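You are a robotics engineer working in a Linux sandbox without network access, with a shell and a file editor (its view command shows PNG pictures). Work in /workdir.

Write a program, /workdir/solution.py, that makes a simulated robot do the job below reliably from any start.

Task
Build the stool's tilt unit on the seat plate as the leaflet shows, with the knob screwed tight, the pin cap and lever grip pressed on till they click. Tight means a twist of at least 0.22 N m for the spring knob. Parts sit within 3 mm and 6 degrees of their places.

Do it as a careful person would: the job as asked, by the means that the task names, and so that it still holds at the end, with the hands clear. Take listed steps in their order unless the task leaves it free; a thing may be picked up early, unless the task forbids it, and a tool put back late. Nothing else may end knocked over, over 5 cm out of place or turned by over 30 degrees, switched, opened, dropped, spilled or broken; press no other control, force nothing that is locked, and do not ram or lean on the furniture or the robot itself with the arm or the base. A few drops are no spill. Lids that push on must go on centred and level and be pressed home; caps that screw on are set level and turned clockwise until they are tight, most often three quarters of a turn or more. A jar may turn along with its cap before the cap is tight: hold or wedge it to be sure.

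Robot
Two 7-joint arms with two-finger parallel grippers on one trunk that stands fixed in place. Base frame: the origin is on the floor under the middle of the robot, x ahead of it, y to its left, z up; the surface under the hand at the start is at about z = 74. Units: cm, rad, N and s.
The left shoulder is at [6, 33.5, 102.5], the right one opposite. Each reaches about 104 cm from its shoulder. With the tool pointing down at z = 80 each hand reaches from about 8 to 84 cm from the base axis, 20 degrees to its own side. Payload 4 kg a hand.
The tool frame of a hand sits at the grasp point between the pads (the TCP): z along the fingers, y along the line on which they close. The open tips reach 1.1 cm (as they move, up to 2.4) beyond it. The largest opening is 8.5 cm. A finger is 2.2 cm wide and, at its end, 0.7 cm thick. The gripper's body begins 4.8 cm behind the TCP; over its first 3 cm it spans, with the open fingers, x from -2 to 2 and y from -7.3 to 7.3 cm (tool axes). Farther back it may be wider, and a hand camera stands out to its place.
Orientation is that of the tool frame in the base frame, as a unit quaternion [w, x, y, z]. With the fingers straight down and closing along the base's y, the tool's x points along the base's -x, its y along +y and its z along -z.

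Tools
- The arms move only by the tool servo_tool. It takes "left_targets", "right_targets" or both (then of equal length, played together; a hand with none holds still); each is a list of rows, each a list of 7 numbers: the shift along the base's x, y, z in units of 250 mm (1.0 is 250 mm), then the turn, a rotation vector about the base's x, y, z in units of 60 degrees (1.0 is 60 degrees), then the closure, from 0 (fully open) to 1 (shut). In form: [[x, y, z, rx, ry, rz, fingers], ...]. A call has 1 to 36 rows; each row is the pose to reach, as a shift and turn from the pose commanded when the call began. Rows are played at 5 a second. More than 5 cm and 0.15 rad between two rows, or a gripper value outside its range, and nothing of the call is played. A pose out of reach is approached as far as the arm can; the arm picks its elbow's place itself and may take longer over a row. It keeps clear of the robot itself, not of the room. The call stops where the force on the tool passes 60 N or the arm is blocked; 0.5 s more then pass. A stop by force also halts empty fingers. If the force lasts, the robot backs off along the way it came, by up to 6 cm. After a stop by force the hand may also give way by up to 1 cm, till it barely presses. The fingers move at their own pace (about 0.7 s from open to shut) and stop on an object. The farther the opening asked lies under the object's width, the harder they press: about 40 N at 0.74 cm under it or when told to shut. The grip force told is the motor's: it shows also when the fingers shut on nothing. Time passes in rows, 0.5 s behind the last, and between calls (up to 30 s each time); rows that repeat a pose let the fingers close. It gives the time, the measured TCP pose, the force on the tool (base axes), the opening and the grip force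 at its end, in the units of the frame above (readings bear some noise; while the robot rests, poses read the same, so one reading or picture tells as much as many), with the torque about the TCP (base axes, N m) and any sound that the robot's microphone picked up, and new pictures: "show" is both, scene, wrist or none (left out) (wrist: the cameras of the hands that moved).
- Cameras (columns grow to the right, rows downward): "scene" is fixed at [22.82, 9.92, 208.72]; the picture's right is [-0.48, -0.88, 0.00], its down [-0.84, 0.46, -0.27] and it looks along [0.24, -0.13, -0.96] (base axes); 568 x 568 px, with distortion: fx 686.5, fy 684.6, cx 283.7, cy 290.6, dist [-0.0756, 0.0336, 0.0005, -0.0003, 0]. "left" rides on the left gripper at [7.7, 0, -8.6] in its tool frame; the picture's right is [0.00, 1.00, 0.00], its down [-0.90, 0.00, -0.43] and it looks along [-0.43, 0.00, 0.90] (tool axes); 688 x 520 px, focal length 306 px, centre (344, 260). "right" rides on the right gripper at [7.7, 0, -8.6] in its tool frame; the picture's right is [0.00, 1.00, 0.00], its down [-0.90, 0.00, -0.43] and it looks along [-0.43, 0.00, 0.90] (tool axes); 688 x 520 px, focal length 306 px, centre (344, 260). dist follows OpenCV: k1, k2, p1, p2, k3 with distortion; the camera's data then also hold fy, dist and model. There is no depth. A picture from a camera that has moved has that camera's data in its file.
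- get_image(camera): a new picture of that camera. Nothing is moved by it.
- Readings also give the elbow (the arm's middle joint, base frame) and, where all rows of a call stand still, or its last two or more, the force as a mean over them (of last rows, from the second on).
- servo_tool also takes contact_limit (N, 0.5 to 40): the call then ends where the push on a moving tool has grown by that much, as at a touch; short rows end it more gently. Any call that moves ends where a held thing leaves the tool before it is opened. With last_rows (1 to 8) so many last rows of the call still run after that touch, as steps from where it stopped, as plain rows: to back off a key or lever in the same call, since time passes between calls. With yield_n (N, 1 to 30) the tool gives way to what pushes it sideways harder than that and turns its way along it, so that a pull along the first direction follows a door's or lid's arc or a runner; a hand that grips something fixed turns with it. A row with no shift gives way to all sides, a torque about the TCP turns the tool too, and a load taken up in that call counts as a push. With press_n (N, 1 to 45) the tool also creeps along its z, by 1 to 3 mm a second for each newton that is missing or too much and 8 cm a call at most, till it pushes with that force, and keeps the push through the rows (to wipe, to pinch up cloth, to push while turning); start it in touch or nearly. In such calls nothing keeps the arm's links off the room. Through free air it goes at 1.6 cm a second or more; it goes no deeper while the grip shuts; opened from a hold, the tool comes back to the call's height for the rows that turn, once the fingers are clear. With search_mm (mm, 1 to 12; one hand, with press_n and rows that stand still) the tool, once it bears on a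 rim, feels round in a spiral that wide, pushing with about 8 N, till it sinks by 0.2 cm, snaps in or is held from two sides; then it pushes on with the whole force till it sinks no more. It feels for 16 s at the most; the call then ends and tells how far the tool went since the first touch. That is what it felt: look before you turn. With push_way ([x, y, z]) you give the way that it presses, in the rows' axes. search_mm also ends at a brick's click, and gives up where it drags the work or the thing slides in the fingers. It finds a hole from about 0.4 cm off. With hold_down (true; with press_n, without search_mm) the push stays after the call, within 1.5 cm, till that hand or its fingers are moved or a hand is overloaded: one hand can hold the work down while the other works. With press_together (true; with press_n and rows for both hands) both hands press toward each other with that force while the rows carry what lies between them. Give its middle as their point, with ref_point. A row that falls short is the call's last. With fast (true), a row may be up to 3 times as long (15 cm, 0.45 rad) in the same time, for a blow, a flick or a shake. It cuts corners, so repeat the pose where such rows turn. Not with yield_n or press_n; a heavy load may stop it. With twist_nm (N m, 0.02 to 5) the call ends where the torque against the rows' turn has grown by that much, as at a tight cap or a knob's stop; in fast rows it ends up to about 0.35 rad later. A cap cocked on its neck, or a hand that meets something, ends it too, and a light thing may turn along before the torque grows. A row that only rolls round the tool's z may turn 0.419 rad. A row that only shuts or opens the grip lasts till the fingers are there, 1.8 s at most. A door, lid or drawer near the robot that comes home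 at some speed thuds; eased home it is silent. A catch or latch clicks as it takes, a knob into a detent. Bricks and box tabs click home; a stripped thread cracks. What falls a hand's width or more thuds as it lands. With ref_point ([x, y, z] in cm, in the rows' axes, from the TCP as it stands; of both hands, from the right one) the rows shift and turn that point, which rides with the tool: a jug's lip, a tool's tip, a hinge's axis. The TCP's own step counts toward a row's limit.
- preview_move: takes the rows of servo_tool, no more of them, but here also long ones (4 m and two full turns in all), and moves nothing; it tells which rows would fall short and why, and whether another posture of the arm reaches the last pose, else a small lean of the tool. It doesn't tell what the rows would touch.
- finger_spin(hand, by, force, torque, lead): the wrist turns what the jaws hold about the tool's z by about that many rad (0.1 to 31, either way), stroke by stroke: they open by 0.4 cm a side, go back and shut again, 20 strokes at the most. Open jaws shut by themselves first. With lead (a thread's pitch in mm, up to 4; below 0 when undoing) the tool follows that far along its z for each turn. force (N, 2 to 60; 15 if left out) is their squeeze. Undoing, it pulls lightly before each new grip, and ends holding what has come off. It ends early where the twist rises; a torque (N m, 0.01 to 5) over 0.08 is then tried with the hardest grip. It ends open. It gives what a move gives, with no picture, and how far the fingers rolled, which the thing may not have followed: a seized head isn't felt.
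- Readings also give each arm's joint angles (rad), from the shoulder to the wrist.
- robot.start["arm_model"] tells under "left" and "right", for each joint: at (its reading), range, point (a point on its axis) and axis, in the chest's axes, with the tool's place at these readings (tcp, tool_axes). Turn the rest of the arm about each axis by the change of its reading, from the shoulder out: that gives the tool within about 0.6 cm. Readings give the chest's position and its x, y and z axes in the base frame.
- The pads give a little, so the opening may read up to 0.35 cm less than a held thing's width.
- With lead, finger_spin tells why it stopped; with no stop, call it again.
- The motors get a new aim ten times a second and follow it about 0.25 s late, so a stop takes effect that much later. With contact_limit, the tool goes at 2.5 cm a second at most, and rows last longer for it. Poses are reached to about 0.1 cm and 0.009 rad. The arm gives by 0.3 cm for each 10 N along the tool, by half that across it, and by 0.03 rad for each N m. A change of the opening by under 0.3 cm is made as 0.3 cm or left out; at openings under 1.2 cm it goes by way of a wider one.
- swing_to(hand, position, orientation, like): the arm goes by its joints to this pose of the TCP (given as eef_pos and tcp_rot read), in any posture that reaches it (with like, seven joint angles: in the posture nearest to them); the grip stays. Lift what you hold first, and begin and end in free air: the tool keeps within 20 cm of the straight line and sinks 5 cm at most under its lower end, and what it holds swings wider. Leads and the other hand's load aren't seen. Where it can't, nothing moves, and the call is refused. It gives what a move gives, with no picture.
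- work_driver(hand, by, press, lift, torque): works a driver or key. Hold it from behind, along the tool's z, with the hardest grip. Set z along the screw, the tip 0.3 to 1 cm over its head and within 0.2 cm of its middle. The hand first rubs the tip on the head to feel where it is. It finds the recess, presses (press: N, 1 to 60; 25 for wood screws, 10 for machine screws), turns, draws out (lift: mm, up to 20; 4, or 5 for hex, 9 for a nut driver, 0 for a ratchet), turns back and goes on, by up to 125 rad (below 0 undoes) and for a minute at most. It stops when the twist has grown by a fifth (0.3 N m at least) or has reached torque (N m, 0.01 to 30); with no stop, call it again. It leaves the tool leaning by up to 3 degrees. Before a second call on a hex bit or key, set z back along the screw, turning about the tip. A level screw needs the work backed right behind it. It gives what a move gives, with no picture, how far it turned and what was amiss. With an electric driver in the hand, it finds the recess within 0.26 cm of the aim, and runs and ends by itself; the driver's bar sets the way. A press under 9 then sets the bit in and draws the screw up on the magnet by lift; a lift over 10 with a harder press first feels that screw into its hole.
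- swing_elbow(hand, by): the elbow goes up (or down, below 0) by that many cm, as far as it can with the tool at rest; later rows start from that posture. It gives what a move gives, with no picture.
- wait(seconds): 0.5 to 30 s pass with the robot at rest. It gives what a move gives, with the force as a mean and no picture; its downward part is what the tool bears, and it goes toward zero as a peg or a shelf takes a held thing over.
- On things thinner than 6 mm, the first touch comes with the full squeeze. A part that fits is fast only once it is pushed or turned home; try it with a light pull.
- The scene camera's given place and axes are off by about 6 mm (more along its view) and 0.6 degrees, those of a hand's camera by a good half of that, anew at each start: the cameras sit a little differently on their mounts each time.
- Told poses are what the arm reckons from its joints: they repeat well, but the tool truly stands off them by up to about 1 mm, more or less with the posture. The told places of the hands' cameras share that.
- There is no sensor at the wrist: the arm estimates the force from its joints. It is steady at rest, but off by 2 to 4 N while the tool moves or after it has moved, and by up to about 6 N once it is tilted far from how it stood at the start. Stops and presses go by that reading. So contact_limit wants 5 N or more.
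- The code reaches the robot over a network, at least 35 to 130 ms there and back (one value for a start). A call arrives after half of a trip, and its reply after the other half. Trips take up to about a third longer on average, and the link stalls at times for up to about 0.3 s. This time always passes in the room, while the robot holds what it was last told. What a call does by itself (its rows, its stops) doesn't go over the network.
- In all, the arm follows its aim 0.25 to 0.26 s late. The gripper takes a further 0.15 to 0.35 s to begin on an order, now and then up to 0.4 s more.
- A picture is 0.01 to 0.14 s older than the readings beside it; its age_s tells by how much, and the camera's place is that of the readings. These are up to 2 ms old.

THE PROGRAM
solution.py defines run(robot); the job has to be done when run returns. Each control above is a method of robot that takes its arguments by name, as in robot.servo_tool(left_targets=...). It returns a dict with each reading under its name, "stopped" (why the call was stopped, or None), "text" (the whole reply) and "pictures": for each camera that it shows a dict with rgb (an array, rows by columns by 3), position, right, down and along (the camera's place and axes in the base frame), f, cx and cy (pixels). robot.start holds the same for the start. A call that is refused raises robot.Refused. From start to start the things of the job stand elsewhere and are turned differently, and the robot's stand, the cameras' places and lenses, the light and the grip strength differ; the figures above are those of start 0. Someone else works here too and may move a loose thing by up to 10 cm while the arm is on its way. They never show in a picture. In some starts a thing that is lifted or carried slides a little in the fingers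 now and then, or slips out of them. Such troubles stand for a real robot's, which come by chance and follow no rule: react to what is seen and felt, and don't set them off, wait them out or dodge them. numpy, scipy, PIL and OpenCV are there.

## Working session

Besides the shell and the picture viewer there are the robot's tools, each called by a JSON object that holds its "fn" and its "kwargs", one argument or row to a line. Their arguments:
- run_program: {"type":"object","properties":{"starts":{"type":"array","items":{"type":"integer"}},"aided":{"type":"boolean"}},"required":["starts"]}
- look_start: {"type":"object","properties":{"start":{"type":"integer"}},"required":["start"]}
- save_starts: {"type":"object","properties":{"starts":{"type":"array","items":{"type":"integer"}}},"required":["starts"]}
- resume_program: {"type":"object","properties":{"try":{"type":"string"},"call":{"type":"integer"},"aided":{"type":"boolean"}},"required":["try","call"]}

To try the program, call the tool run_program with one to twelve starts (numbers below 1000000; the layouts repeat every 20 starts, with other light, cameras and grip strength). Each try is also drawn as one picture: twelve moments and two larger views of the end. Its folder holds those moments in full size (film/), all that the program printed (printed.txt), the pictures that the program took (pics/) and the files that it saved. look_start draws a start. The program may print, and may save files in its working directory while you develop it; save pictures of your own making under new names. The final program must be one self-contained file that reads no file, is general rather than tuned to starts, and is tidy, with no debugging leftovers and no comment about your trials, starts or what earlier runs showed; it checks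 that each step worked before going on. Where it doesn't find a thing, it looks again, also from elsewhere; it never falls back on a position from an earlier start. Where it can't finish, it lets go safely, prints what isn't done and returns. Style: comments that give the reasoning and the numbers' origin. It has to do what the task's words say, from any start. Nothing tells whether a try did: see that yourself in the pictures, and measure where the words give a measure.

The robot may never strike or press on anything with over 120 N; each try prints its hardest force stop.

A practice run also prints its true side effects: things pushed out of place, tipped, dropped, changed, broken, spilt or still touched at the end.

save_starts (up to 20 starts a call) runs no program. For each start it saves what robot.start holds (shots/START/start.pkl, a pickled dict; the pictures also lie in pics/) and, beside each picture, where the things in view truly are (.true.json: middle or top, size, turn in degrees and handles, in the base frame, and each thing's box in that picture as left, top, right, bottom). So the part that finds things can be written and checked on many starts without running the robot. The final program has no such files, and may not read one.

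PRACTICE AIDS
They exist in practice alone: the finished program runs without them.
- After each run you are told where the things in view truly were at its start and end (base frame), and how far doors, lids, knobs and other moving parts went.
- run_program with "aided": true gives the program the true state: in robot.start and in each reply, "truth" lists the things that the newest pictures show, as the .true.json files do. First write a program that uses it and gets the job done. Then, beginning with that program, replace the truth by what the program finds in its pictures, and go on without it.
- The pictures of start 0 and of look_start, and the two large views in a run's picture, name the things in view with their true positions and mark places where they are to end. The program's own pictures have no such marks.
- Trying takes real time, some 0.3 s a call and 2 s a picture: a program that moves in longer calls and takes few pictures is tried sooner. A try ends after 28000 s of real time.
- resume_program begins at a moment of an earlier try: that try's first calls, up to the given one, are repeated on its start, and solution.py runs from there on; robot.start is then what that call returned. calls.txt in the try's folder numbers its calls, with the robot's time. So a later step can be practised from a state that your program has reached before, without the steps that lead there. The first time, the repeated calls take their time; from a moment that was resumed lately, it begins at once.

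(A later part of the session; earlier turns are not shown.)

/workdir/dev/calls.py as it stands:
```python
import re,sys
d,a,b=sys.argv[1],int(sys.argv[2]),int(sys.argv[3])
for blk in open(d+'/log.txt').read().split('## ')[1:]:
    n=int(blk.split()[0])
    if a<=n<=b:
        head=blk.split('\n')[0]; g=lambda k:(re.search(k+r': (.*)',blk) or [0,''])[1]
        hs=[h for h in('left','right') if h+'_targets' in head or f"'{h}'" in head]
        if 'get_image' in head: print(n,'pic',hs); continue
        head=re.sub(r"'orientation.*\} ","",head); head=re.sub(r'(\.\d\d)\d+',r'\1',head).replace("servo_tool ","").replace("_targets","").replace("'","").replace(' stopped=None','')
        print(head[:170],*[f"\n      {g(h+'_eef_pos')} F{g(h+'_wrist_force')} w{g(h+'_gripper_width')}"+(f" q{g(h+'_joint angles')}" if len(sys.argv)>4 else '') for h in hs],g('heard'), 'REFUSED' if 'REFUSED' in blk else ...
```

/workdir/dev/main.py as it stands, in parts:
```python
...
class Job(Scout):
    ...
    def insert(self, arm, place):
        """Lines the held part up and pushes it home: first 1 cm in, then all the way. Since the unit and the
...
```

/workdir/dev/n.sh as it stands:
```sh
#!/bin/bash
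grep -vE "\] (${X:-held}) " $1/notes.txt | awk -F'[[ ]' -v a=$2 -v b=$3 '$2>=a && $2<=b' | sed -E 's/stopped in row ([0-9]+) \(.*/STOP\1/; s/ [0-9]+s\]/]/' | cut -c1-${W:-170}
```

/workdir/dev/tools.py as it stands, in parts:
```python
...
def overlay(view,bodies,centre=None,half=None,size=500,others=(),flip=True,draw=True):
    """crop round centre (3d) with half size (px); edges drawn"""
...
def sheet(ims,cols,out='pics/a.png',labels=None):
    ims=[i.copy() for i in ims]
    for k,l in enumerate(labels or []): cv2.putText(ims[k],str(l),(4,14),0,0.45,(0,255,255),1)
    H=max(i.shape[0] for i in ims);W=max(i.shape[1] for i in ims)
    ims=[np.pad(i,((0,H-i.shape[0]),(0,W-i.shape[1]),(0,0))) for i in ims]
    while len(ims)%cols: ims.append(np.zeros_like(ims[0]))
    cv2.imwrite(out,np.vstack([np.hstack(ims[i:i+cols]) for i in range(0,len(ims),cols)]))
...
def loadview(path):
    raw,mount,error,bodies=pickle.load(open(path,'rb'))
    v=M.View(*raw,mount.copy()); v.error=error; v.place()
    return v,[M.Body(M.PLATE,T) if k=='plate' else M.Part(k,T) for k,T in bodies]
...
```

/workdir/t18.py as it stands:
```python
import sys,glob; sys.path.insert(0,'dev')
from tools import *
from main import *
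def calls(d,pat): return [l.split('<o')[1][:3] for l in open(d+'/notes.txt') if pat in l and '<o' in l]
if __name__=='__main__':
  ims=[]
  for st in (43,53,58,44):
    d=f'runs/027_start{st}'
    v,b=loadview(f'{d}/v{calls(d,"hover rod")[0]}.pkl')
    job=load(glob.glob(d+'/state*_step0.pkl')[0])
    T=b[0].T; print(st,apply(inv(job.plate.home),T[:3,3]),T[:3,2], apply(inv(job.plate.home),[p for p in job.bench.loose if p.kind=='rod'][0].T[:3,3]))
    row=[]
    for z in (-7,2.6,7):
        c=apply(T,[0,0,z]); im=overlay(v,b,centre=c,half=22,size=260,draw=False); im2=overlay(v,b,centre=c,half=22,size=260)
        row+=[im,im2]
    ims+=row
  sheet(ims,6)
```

View /workdir/pics/a.png

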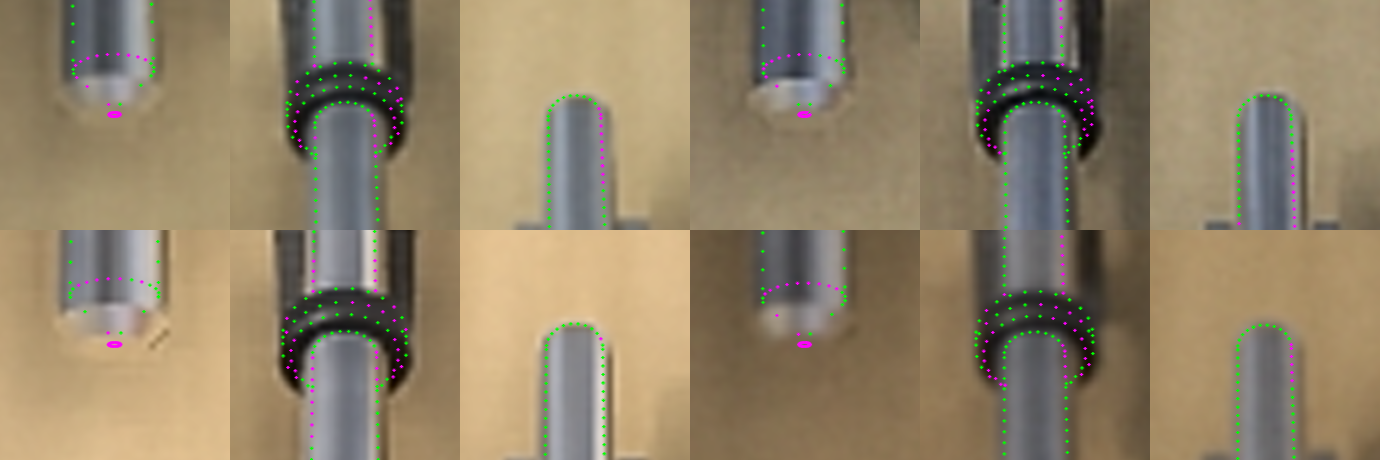

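```bash
cd /workdir && W=140 bash dev/n.sh runs/027_start46 96 156 | grep -v carried; python dev/calls.py runs/027_start46 112 121; echo; X="held|unit" W=140 bash dev/n.sh runs/027_start49 236 392 | grep -vE "carried|sight (spring|disc)"; grep -n "60 N\|passed\|blocked" runs/027_start49/log.txt | cut -c1-200 | head -4
```

```text
[98] unit 0.93 1 [ 0.01 -0.03] -0.0 
[98] sight stop in hand [0.   0.03 0.14] [ 0.01 -0.33  0.  ] 0.72 short 3.38 <o098>
[100] unit 0.95 1 [ 0.02 -0.07] 0.02 
[100] sight stop in hand [-0.01  0.    0.  ] [-0.    0.22 -0.  ] 0.72 short 1.51 <o100>
[102] in 0 [-3.8  0.   7.8] None 1.93 [] 
[103] unit 0.93 1 [-0.   -0.09] 0.02 
[103] sight stop in hand [ 0.01 -0.01  0.  ] [-0.01  0.45 -0.  ] 0.57 short 0.11 <o103>
[106] unit 0.88 1 [ 0.03 -0.06] 0.02 
[106] placed stop [-0.03 -0.03  0.08] 0.14 0.75 <o106>
[106] == STEP 3 housing 
[106] plan housing left 1.52 [7.65 0.   2.38] [ 0.17  0.   -0.98] True 
[111] hover housing [ 0.01 -0.    0.12] 0.75 <o111>
[114] grip 5.21 5.2 40.5 [-0.5 -0.7 -0.8] 
[119] unit 0.06 3 [ 0.52 -0.38] -1.49 
[119] lost <o119>
[120] TROUBLE the unit is not where it stood [[], []] 
[125] put [0.04 0.02 0.45] [ 0.6 -2.  -3.6] 
[131] unit 0.19 3 [ 1.17 -1.5 ] 3.88 
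[131] unit 0.81 1 [ 2.   -2.24] 13.29 
[143] search housing 0.61 [-0.12 -0.12 -0.58] [-0.    0.01  1.  ] 
[143] plan housing left 2.67 [-7.65  0.    2.38] [-0.17  0.   -0.98] True 
[147] hover housing [0.01 0.   0.01] 0.53 <o147>
[150] grip 5.21 5.2 39.5 [-0.5  0.3 -1.1] 
[155] unit 0.81 1 [ 1.99 -2.23] 13.18 
[155] sight housing in hand [-0.03  0.02  0.05] [-0.06  0.82  0.25] 0.83 short 11.91 <o155>
112 {left: 2 rows to [-0.39, -0.17, -2.35, -0.01, 0.06, -0.31, 0.13]} 
      [69.42, 23.64, 79.99] F[1.5, 0.4, 0.6] w7.45  
113 {left: 6 rows to [-0.42, -0.13, -2.46, 0.0, 0.0, -0.0, 0.13], contact_limit: 10} 
      [69.02, 23.53, 77.48] F[-0.2, -0.6, -1.0] w7.45  
114 {left: 3 rows to [0.0, 0.0, 0.0, 0.0, 0.0, 0.0, 0.51]} 
      [69.02, 23.52, 77.51] F[-0.5, -0.7, -0.8] w5.21  
115 {left: 3 rows to [0.0, 0.0, 1.5, 0.0, 0.0, 0.0, 0.51]} 
      [69.02, 23.48, 79.03] F[-0.5, 1.0, -4.0] w5.21  
116 {left: 18 rows to [-3.43, -11.55, 6.14, 10.22, -5.04, 60.78, 0.51]} 
      [65.57, 11.89, 85.19] F[0.3, 0.7, -4.5] w5.21  
117 {left: 18 rows to [-3.22, -10.85, 5.77, -0.1, -7.93, 57.23, 0.51]} 
      [62.3, 1.16, 90.89] F[-0.2, 0.1, -6.5] w5.21  
118 {left: 15 rows to [-2.49, -8.4, 0.0, -7.03, -5.97, 43.7, 0.51]} 
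      [59.8, -7.29, 90.91] F[1.0, 0.9, -5.9] w5.21  
119 pic ['left']
120 {left: 1 rows to [0.0, 0.0, 0.0, 0.0, 0.0, 0.0, 0.51], contact_limit: 15} 
      [59.8, -7.29, 90.9] F[1.0, 0.8, -5.8] w5.21  
121 {left: 3 rows to [0.0, 0.0, 1.5, 0.0, 0.0, 0.0, 0.51]} 
      [59.8, -7.26, 92.44] F[0.4, 0.2, -5.7] w5.21  

[237] hover spring [-0.   -0.02 -0.05] 0.14 <o237>
[249] search spring 0.44 [ 0.02  0.01 -0.  ] [0.08 1.   0.  ] 
[249] plan spring right 3.07 [0.   0.   1.51] [ 0.77  0.   -0.64] True 
[253] hover spring [ 0.01 -0.21 -0.09] 0.64 <o253>
[256] grip 2.99 3.07 38.5 [-0.6  0.2 -1.7] 
[264] in 4.7 [-1.6 -0.3  2.8] None 2.99 [] 
[267] in 0 [-0.2 -2.1  5.3] None 2.99 [] 
[271] placed spring [ 0.01 -0.03 -0.05] 0.8 0.63 <o271>
[271] == STEP 9 disc 
[271] plan disc right 0.79 [0.   0.   1.54] [ 0.34  0.   -0.94] True 
[272] TROUBLE it found no way there; nothing moved [[], []] 
[275] plan disc right 0.79 [0.   0.   1.54] [ 0.34  0.   -0.94] True 
[279] hover disc [-0.08  0.   -0.02] 0.88 <o279>
[282] grip 3.56 3.58 35.6 [ 0.8 -1.3 -1.2] 
[290] in 0 [-2.5 -1.2  5.1] None 3.56 [] 
[294] placed disc [0.01 0.05 0.14] 0.05 0.8 <o294>
[294] == STEP 10 knob 
[294] plan knob right 0.55 [0.   0.   1.02] [ 0.  0. -1.] True 
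[298] hover knob [-0.19  0.05 -0.01] 0.48 <o298>
[301] grip 4.55 4.55 39.7 [-1.8 -1.7 -1.5] 
[308] steady [-0.02  0.02 -0.03] [-2.8  1.9 10.1] 
[309] sight knob in hand [-0.    0.03  0.  ] [ 0.03 -0.09  0.  ] 0.17 short 3.24 <o309>
[310] TROUBLE the knob can't be made out between the fingers [[], []] 
[317] put [0.12 0.02 1.37] [-0.2 -2.4 -1.8] 
[335] search knob 0.35 [ 5.37  0.51 -1.29] [-0.   -0.25  0.97] 
[354] search knob 0.55 [ 5.35  0.75 -1.69] [-0.07 -0.09 -0.99] 
[366] search knob 0.52 [ 5.41  0.57 -1.35] [ 0. -0.  1.] 
[366] plan knob right 1.85 [0.   0.   0.97] [ 0.  0. -1.] True 
[370] hover knob [-0.08 -0.   -0.  ] 0.51 <o370>
[373] grip 4.6 4.55 41.3 [-2.3 -0.2 -1.4] 
[374] TROUBLE the knob slipped out of the fingers [[], []] 
[392] search knob 0.52 [-0.02 -0.09 -1.57] [ 0. -0.  1.] 
[392] plan knob right 1.75 [0.   0.   0.97] [ 0.  0. -1.] True 
2084:## 127 servo_tool {'left_targets': '3 rows to [0.0, 0.0, 0.0, 0.0, 0.0, 0.0, 0.29]'} stopped=stopped in row 1 (left hand): the force on the tool passed its limit at 60 N (the readings are from af
2107:stops so far: 1, the hardest at 60 N
2108:stopped in row 1 (left hand): the force on the tool passed its limit at 60 N (the readings are from after the stop); the commanded pose is now the measured one
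2132:stops so far: 1, the hardest at 60 N
```

```bash
cd /workdir && python dev/calls.py runs/027_start46 121 127;  W=140 bash dev/n.sh runs/027_start49 112 134; python dev/calls.py runs/027_start49 123 129; python dev/calls.py runs/027_start49 268 273 q; python dev/calls.py runs/027_start49 310 319;  python dev/calls.py runs/027_start49 371 375; python - <<'E'
import sys,glob; sys.path.insert(0,'dev')
from tools import *
ims=[]
for f in ['027_start46/v119','027_start49/v309','027_start49/v298','027_start49/v370','027_start49/v237','027_start46/v111']:
    v,b=loadview('runs/'+f+'.pkl')
    ims.append(overlay(v,b,half=260 if '46' in f else 90,size=480))
sheet(ims,3)
E
```

```text
121 {left: 3 rows to [0.0, 0.0, 1.5, 0.0, 0.0, 0.0, 0.51]} 
      [59.8, -7.26, 92.44] F[0.4, 0.2, -5.7] w5.21  
122 {left: 18 rows to [3.53, 11.9, -0.74, 8.02, 8.13, -62.26, 0.51]} 
      [63.34, 4.6, 91.68] F[-0.5, -0.5, -5.3] w5.21  
123 {left: 18 rows to [3.33, 11.2, -8.65, -3.31, 7.47, -59.14, 0.51]} 
      [66.71, 15.82, 82.98] F[0.2, -0.9, -4.5] w5.21  
124 {left: 14 rows to [2.29, 7.7, -3.52, -8.1, 3.11, -40.33, 0.51]} 
      [68.93, 23.52, 79.59] F[1.9, -0.6, -2.5] w5.21  
125 {left: 7 rows to [0.0, 0.0, -2.1, 0.0, 0.0, 0.0, 0.51], contact_limit: 6} stopped=stopped in row 7 (left hand): the force on the tool changed by as much as was asked; 
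      [69.01, 23.52, 77.96] F[0.6, -2.0, -3.6] w5.21  
126 {left: 3 rows to [0.0, 0.0, 0.0, 0.0, 0.0, 0.0, 0.29]} 
      [69.01, 23.52, 77.98] F[1.3, -1.9, -2.2] w6.05  
127 {left: 6 rows to [0.71, 0.22, 3.93, 0.0, 0.0, 0.0, 0.29]} 
      [69.7, 23.68, 81.84] F[-0.8, -0.6, -0.7] w6.05  
[113] grip 5.2 5.2 42.9 [-0.3 -0.6  0.9] 
[116] carried [-0.05 -0.03 -0.05] 0.13 [ 0.54  1.03 -0.14  0.6   0.22  1.37 -0.63] 
[117] unit 0.85 1 [-0.02  0.03] -0.02 
[117] sight housing in hand [-0.05  0.02 -0.08] [ 0.03 -0.38  0.08] 0.9 short 12.05 <o117>
[119] unit 0.88 1 [-0.08  0.  ] 0.01 
[119] sight housing in hand [-0.01 -0.    0.03] [0.02 0.16 0.02] 0.89 short 10.07 <o119>
[121] in 8.5 [ 0.8  0.1 -3.8] None 5.2 [] 
[122] unit 0.9 1 [-0.06  0.02] -0.11 
[122] sight housing in hand [-0.   -0.    0.01] [0.03 0.08 0.01] 0.9 short 8.25 <o122>
[125] in 0 [ 3.  -0.5  2.5] None 5.2 [] 
[126] unit 0.84 1 [-0.05  0.02] -0.2 
[126] sight housing in hand [ 0.01 -0.02 -0.03] [ 0.13 -0.08  0.13] 0.8 short 0.07 <o126>
[130] unit 0.78 2 [-0.08 -0.34] -2.52 
[130] placed housing [ 0.04 -0.    0.03] 0.18 0.9 <o130>
[130] == STEP 4 pivot pin 
[130] plan pin left 2.61 [-4.24  0.    3.99] [ 0.87  0.   -0.5 ] True 
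[134] hover pin [-0.06  0.01  0.  ] 0.75 <o134>
123 {left: 2 rows to [0.03, 0.01, 0.0, -0.04, 0.1, -0.09, 0.51]} 
      [68.08, -3.67, 87.97] F[1.0, 0.2, -3.9] w5.2  
124 {left: 18 rows to [-0.0, -0.0, -6.12, 0.0, 0.0, 0.0, 0.51], contact_limit: 8} 
      [68.03, -3.64, 81.84] F[0.7, -0.1, -4.2] w5.2  
125 {left: 9 rows to [-0.0, -0.0, -2.38, 0.0, 0.0, 0.0, 0.51], contact_limit: 8} 
      [68.08, -3.65, 79.81] F[3.0, -0.5, 2.5] w5.2  
126 pic ['left']
127 {left: 3 rows to [0.0, 0.0, 0.0, 0.0, 0.0, 0.0, 0.29]} stopped=stopped in row 1 (left hand): the force on the tool passed its limit at 60 N (the readings are from aft 
      [68.11, -4.06, 80.07] F[-0.2, -2.2, 0.5] w5.49  
128 {left: 3 rows to [0.0, 0.0, 0.0, 0.0, 0.0, 0.0, 0.29]} 
      [68.12, -3.84, 79.91] F[-0.1, 0.0, -0.2] w6.01  
129 {left: 7 rows to [-0.7, 0.07, 3.94, 0.0, 0.0, 0.0, 0.29]} 
      [67.38, -3.77, 83.88] F[-0.4, 0.0, -0.2] w6.01  
268 pic ['right']
269 {right: 3 rows to [0.0, 0.0, 0.0, 0.0, 0.0, 0.0, 0.54]} 
      [58.46, -5.03, 82.74] F[-0.8, -2.1, 3.9] w3.93 q[-0.398, 1.332, -1.11, 1.314, 0.223, 0.909, 1.51]  
270 {right: 6 rows to [0.69, -3.02, 2.53, 0.0, 0.0, 0.0, 0.54]} 
      [59.16, -8.09, 85.32] F[0.4, -0.6, 0.4] w3.93 q[-0.447, 1.299, -1.129, 1.288, 0.208, 0.993, 1.522]  
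271 pic ['right']
272 {right: 3 rows to [0.0, 0.0, 8.18, 0.0, 0.0, 0.0, 0.54]} 
      [59.14, -8.1, 93.53] F[-1.8, 0.0, 0.0] w3.93 q[-0.45, 1.173, -1.175, 1.25, 0.15, 1.098, 1.452]  REFUSED
273 swing_to {hand: right, position: [60.66, -4.30, 93.00], 
      [60.68, -4.32, 93.05] F[-2.2, -0.9, -2.7] w3.93 q[0.302, 0.871, -0.445, 0.953, 0.339, 1.375, 2.478]  
310 {right: 1 rows to [0.0, 0.0, 0.0, 0.0, 0.0, 0.0, 0.58], contact_limit: 15} 
      [58.17, -3.94, 90.69] F[-2.4, -0.5, -1.2] w4.47  
311 {left: 4 rows to [0.0, 0.0, 1.5, 0.0, 0.0, 0.0, 1.0]} 
      [69.96, 2.26, 78.62] F[0.8, 0.1, -0.4] w0.0  
312 {left: 4 rows to [0.0, 0.0, 14.85, 0.0, 0.0, 0.0, 1.0]} 
      [69.9, 2.29, 93.42] F[1.4, -0.7, -0.4] w0.0  
313 swing_to {hand: left, position: [40.0, 42.0, 102.0], 
      [39.96, 41.98, 102.02] F[-0.4, -0.9, -1.1] w0.0  
314 {right: 3 rows to [0.0, 0.0, 1.5, 0.0, 0.0, 0.0, 0.58]} 
      [58.19, -3.96, 92.22] F[-1.4, 0.2, -3.1] w4.47  
315 {right: 18 rows to [8.86, -15.76, -8.0, 0.29, 0.02, 16.45, 0.58]} 
      [67.05, -19.72, 84.19] F[-1.7, -1.5, -3.3] w4.47  
316 {right: 12 rows to [4.69, -8.34, -5.0, -0.25, -0.08, 8.87, 0.58]} 
      [71.77, -28.04, 79.14] F[-0.7, -1.1, -0.8] w4.47  
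317 {right: 7 rows to [0.0, 0.0, -2.1, 0.0, 0.0, 0.0, 0.58], contact_limit: 6} stopped=stopped in row 5 (right hand): the force on the tool changed by as much as was aske 
      [71.83, -28.04, 78.6] F[-0.2, -2.4, -1.8] w4.47  
318 {right: 3 rows to [0.0, 0.0, 0.0, 0.0, 0.0, 0.0, 0.37]} 
      [71.83, -28.04, 78.6] F[0.0, -2.3, -2.0] w5.36  
319 {right: 6 rows to [0.01, 0.01, 4.0, 0.0, 0.0, 0.0, 0.37]} 
      [71.72, -28.02, 82.62] F[-0.8, -1.1, -3.6] w5.36  
371 {right: 2 rows to [-0.08, -0.0, -2.5, -0.0, -0.03, -0.0, 0.21]} 
      [77.17, -27.44, 79.61] F[-0.7, -0.9, -0.7] w6.71  
372 {right: 6 rows to [0.0, 0.0, -2.5, -0.0, 0.0, -0.0, 0.21], contact_limit: 10} 
      [77.15, -27.5, 77.14] F[-2.0, 0.0, -2.1] w6.71  
373 {right: 3 rows to [0.0, 0.0, 0.0, 0.0, 0.0, 0.0, 0.58]} 
      [77.16, -27.51, 77.19] F[-2.3, -0.2, -1.4] w4.6  
374 {right: 3 rows to [0.0, 0.0, 1.5, 0.0, 0.0, 0.0, 0.58]} 
      [77.2, -27.51, 78.76] F[-1.7, -0.2, -2.6] w4.6  
375 {right: 3 rows to [0.0, 0.0, 0.0, 0.0, 0.0, 0.0, 0.37]} 
      [77.19, -27.51, 78.72] F[-1.4, 0.3, -2.4] w5.41  
```

View /workdir/pics/a.png

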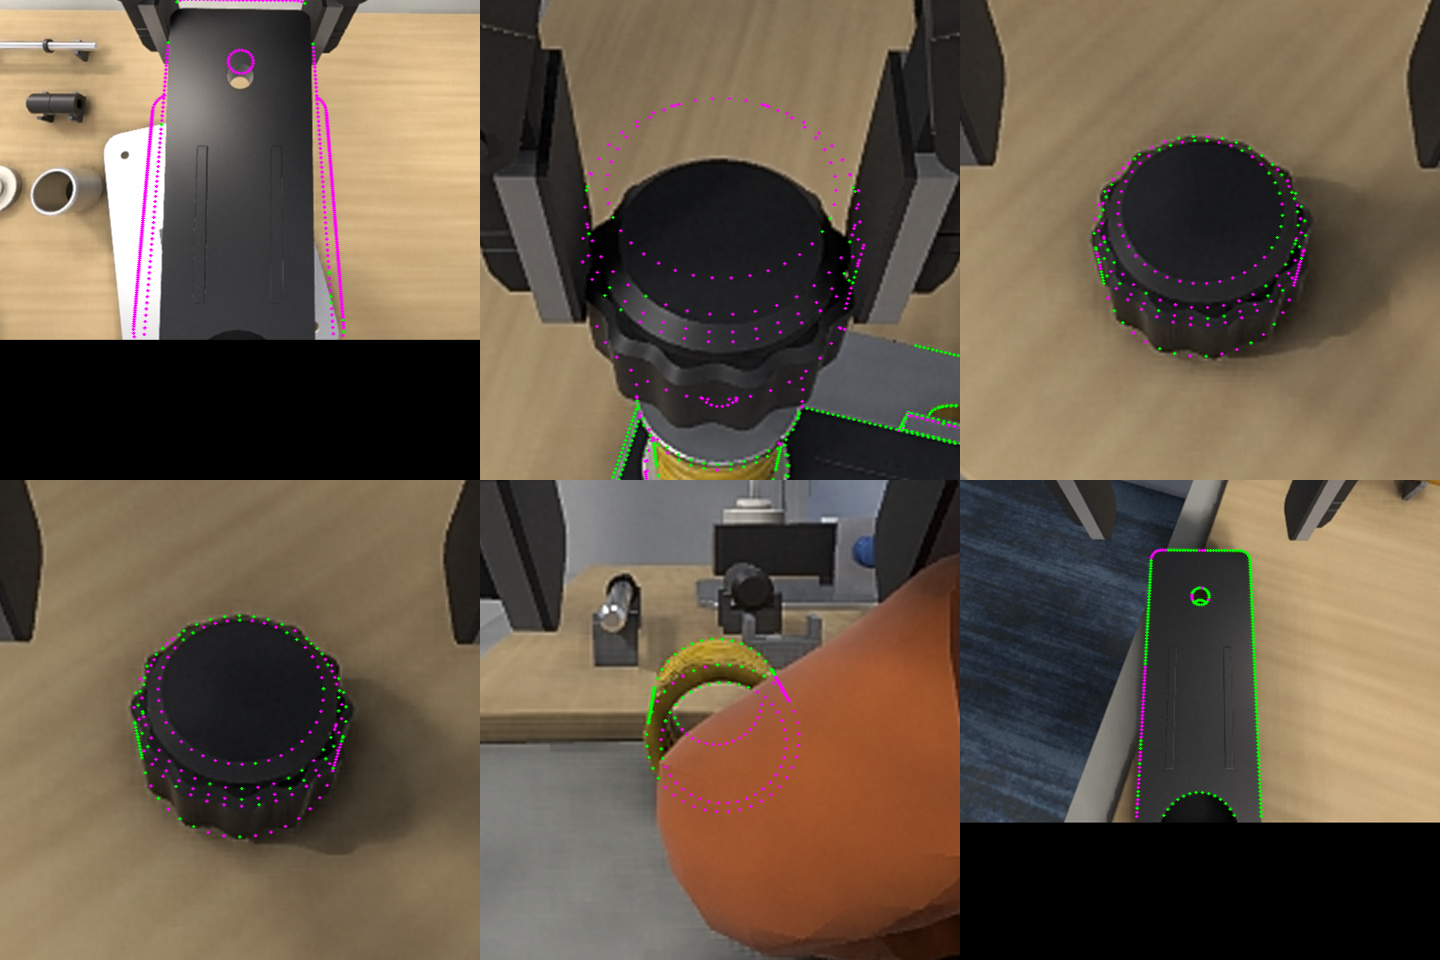

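```bash
cd /workdir && awk '/^## 374 /,/^## 375 /' runs/027_start49/log.txt | grep -E "right_gr|stopp|t:" | cut -c1-150; X="held|unit" W=120 bash dev/n.sh runs/027_start43 305 375 | grep -v carried; X="held|unit" W=120 bash dev/n.sh runs/027_start56 168 262; python - <<'E'
import sys,glob; sys.path.insert(0,'dev')
from tools import *
from t18 import calls
ims=[]
c=calls('runs/027_start43','sight disc'); h=calls('runs/027_start56','hover cap')
for f,hf in [('027_start49/v126',200),('027_start49/v130',200),('027_start43/v'+c[1],70),('027_start43/v'+c[2],70),('027_start56/v'+h[0],50),('027_start56/v'+h[1],50)]:
    v,b=loadview('runs/'+f+'.pkl')
    ims.append(overlay(v,b,half=hf,size=480))
sheet(ims,3)
E
```

```text
## 374 servo_tool {'right_targets': '3 rows to [0.0, 0.0, 1.5, 0.0, 0.0, 0.0, 0.58]'} stopped=None
t: 807.1
left_tcp_rot: [-0.001, -0.258, 0.966, -0.001]
left_moment: [0.0, 0.16, 0.01]
right_tcp_rot: [-0.001, 0.944, -0.329, 0.0]
right_moment: [-0.01, -0.19, -0.2]
right_gripper_width: 4.6
right_grasp_force: 0.1
## 375 servo_tool {'right_targets': '3 rows to [0.0, 0.0, 0.0, 0.0, 0.0, 0.0, 0.37]'} stopped=None
[305] in 0 [-1.5  0.5  0.8] STOP4
[306] sight disc in hand [-0.02 -0.01 -0.02] [ 0.09 -0.25  0.02] 0.4 short 2.61 <o306>
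[308] sight disc in hand [0.02 0.01 0.02] [-0.01  0.13 -0.  ] 0.47 short 3.25 <o308>
[310] in 0 [-2.7 -1.   2.7] STOP3
[311] sight disc in hand [-0.02 -0.02 -0.02] [ 0.09 -0.29  0.02] 0.4 short 2.58 <o311>
[313] sight disc in hand [0.02 0.03 0.03] [-0.08  0.25 -0.02] 0.46 short 3.19 <o313>
[315] in 0 [-2.  -1.3  1.2] STOP3
[316] sight disc in hand [-0.02 -0.02 -0.01] [ 0.07 -0.2   0.01] 0.4 short 2.56 <o316>
[318] sight disc in hand [ 0.   -0.01  0.  ] [0.05 0.02 0.01] 0.43 short 3.13 <o318>
[320] in 0 [-2.3 -1.5 -0.4] STOP3
[321] sight disc in hand [ 0. -0.  0.] [ 0.08 -0.25  0.01] 0.44 short 2.53 <o321>
[323] sight disc in hand [0.   0.03 0.01] [-0.05  0.32 -0.01] 0.47 short 3.1 <o323>
[325] in 0 [-2.   1.5  0.4] STOP3
[326] sight disc in hand [-0.05  0.02  0.09] [-0.04 10.7  -0.07] 0.57 short 2.44 <o326>
[328] sight disc in hand [-0.  0.  0.] [-0.03 -0.25 -0.  ] 0.57 short 3.01 <o328>
[330] in 0 [-1.4 -1.5 -0.2] STOP3
[331] sight disc in hand [-0.   -0.02  0.01] [0.1  1.39 0.01] 0.45 short 2.36 <o331>
[333] sight disc in hand [-0.01 -0.02  0.  ] [0.06 1.61 0.01] 0.5 short 3.02 <o333>
[335] in 0 [-1.6 -1.5  1. ] STOP8
[336] sight disc in hand [0.   0.   0.01] [0.09 0.94 0.01] 0.58 short 0.7 <o336>
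[337] TROUBLE the disc does not go in [[], []] 
[342] put [ 0.05 -0.07 -0.03] [-1.1 -0.1  3.3] 
[360] search disc 0.67 [-0.26 -0.03 -0.88] [-0.42  0.    0.91] 
[360] plan disc right 0.79 [0.   0.   1.39] [ 0.34  0.   -0.94] True 
[364] hover disc [ 0.01 -0.01 -0.04] 0.92 <o364>
[367] grip 3.48 3.58 38.6 [-3.6 -0.5  1.1] 
[371] sight disc in hand [-0.    0.02  0.  ] [-0.02  0.58 -0.  ] 0.69 short 4.31 <o371>
[373] sight disc in hand [-0. -0.  0.] [-0.07  0.68 -0.02] 0.76 short 2.32 <o373>
[375] in 0 [-3.3 -0.6  4.2] None 3.48 [] 
[170] hover cap [ 0.01  0.06 -0.01] 0.76 <o170>
[173] grip 2.33 1.78 39.4 [ 1.4 -0.1  0.1] 
[187] search cap 0.73 [ 0.07 -0.02  0.  ] [0.01 1.   0.  ] 
[187] plan cap right 3.62 [-0.99  0.    2.39] [-0.94  0.    0.34] True 
[191] hover cap [-0.1   0.05 -0.01] 0.77 <o191>
[194] grip 2.41 1.78 39.7 [ 2.3 -1.9  0.7] 
[208] search cap 0.72 [ 0.1  -0.05  0.05] [0. 1. 0.] 
[208] plan cap right 3.89 [-0.99  0.    2.34] [-0.94  0.    0.34] True 
[212] hover cap [-0.1   0.02 -0.02] 0.75 <o212>
[215] grip 2.41 1.78 40.0 [ 2.  -1.3  0.4] 
[229] search cap 0.71 [ 0.1  -0.02 -0.01] [-0.  1. -0.] 
[229] plan cap right 1.55 [-0.15  0.    2.21] [1. 0. 0.] [-16.    12.     0.89] 
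[233] hover cap [ 0.   -0.02 -0.02] 0.7 <o233>
[236] grip 1.78 1.78 34.6 [-0.4 -0.7  4.2] 
[239] carried [-0.03 -0.01 -0.03] 0.22 [ 0.57  0.96 -0.42  1.23  0.39  1.03  0.54] 
[240] put [0.01 0.04 0.2 ] [ 0.  -1.2  1.7] 
[254] search cap 0.62 [-0.18  0.06 -0.03] [0.01 1.   0.  ] 
[254] plan cap right 2.43 [-0.99  0.    2.34] [-0.94  0.    0.34] True 
[258] hover cap [-0.05  0.15  0.02] 0.74 <o258>
[261] grip 1.78 1.78 35.5 [ 0.9 -0.7  2. ] 
```

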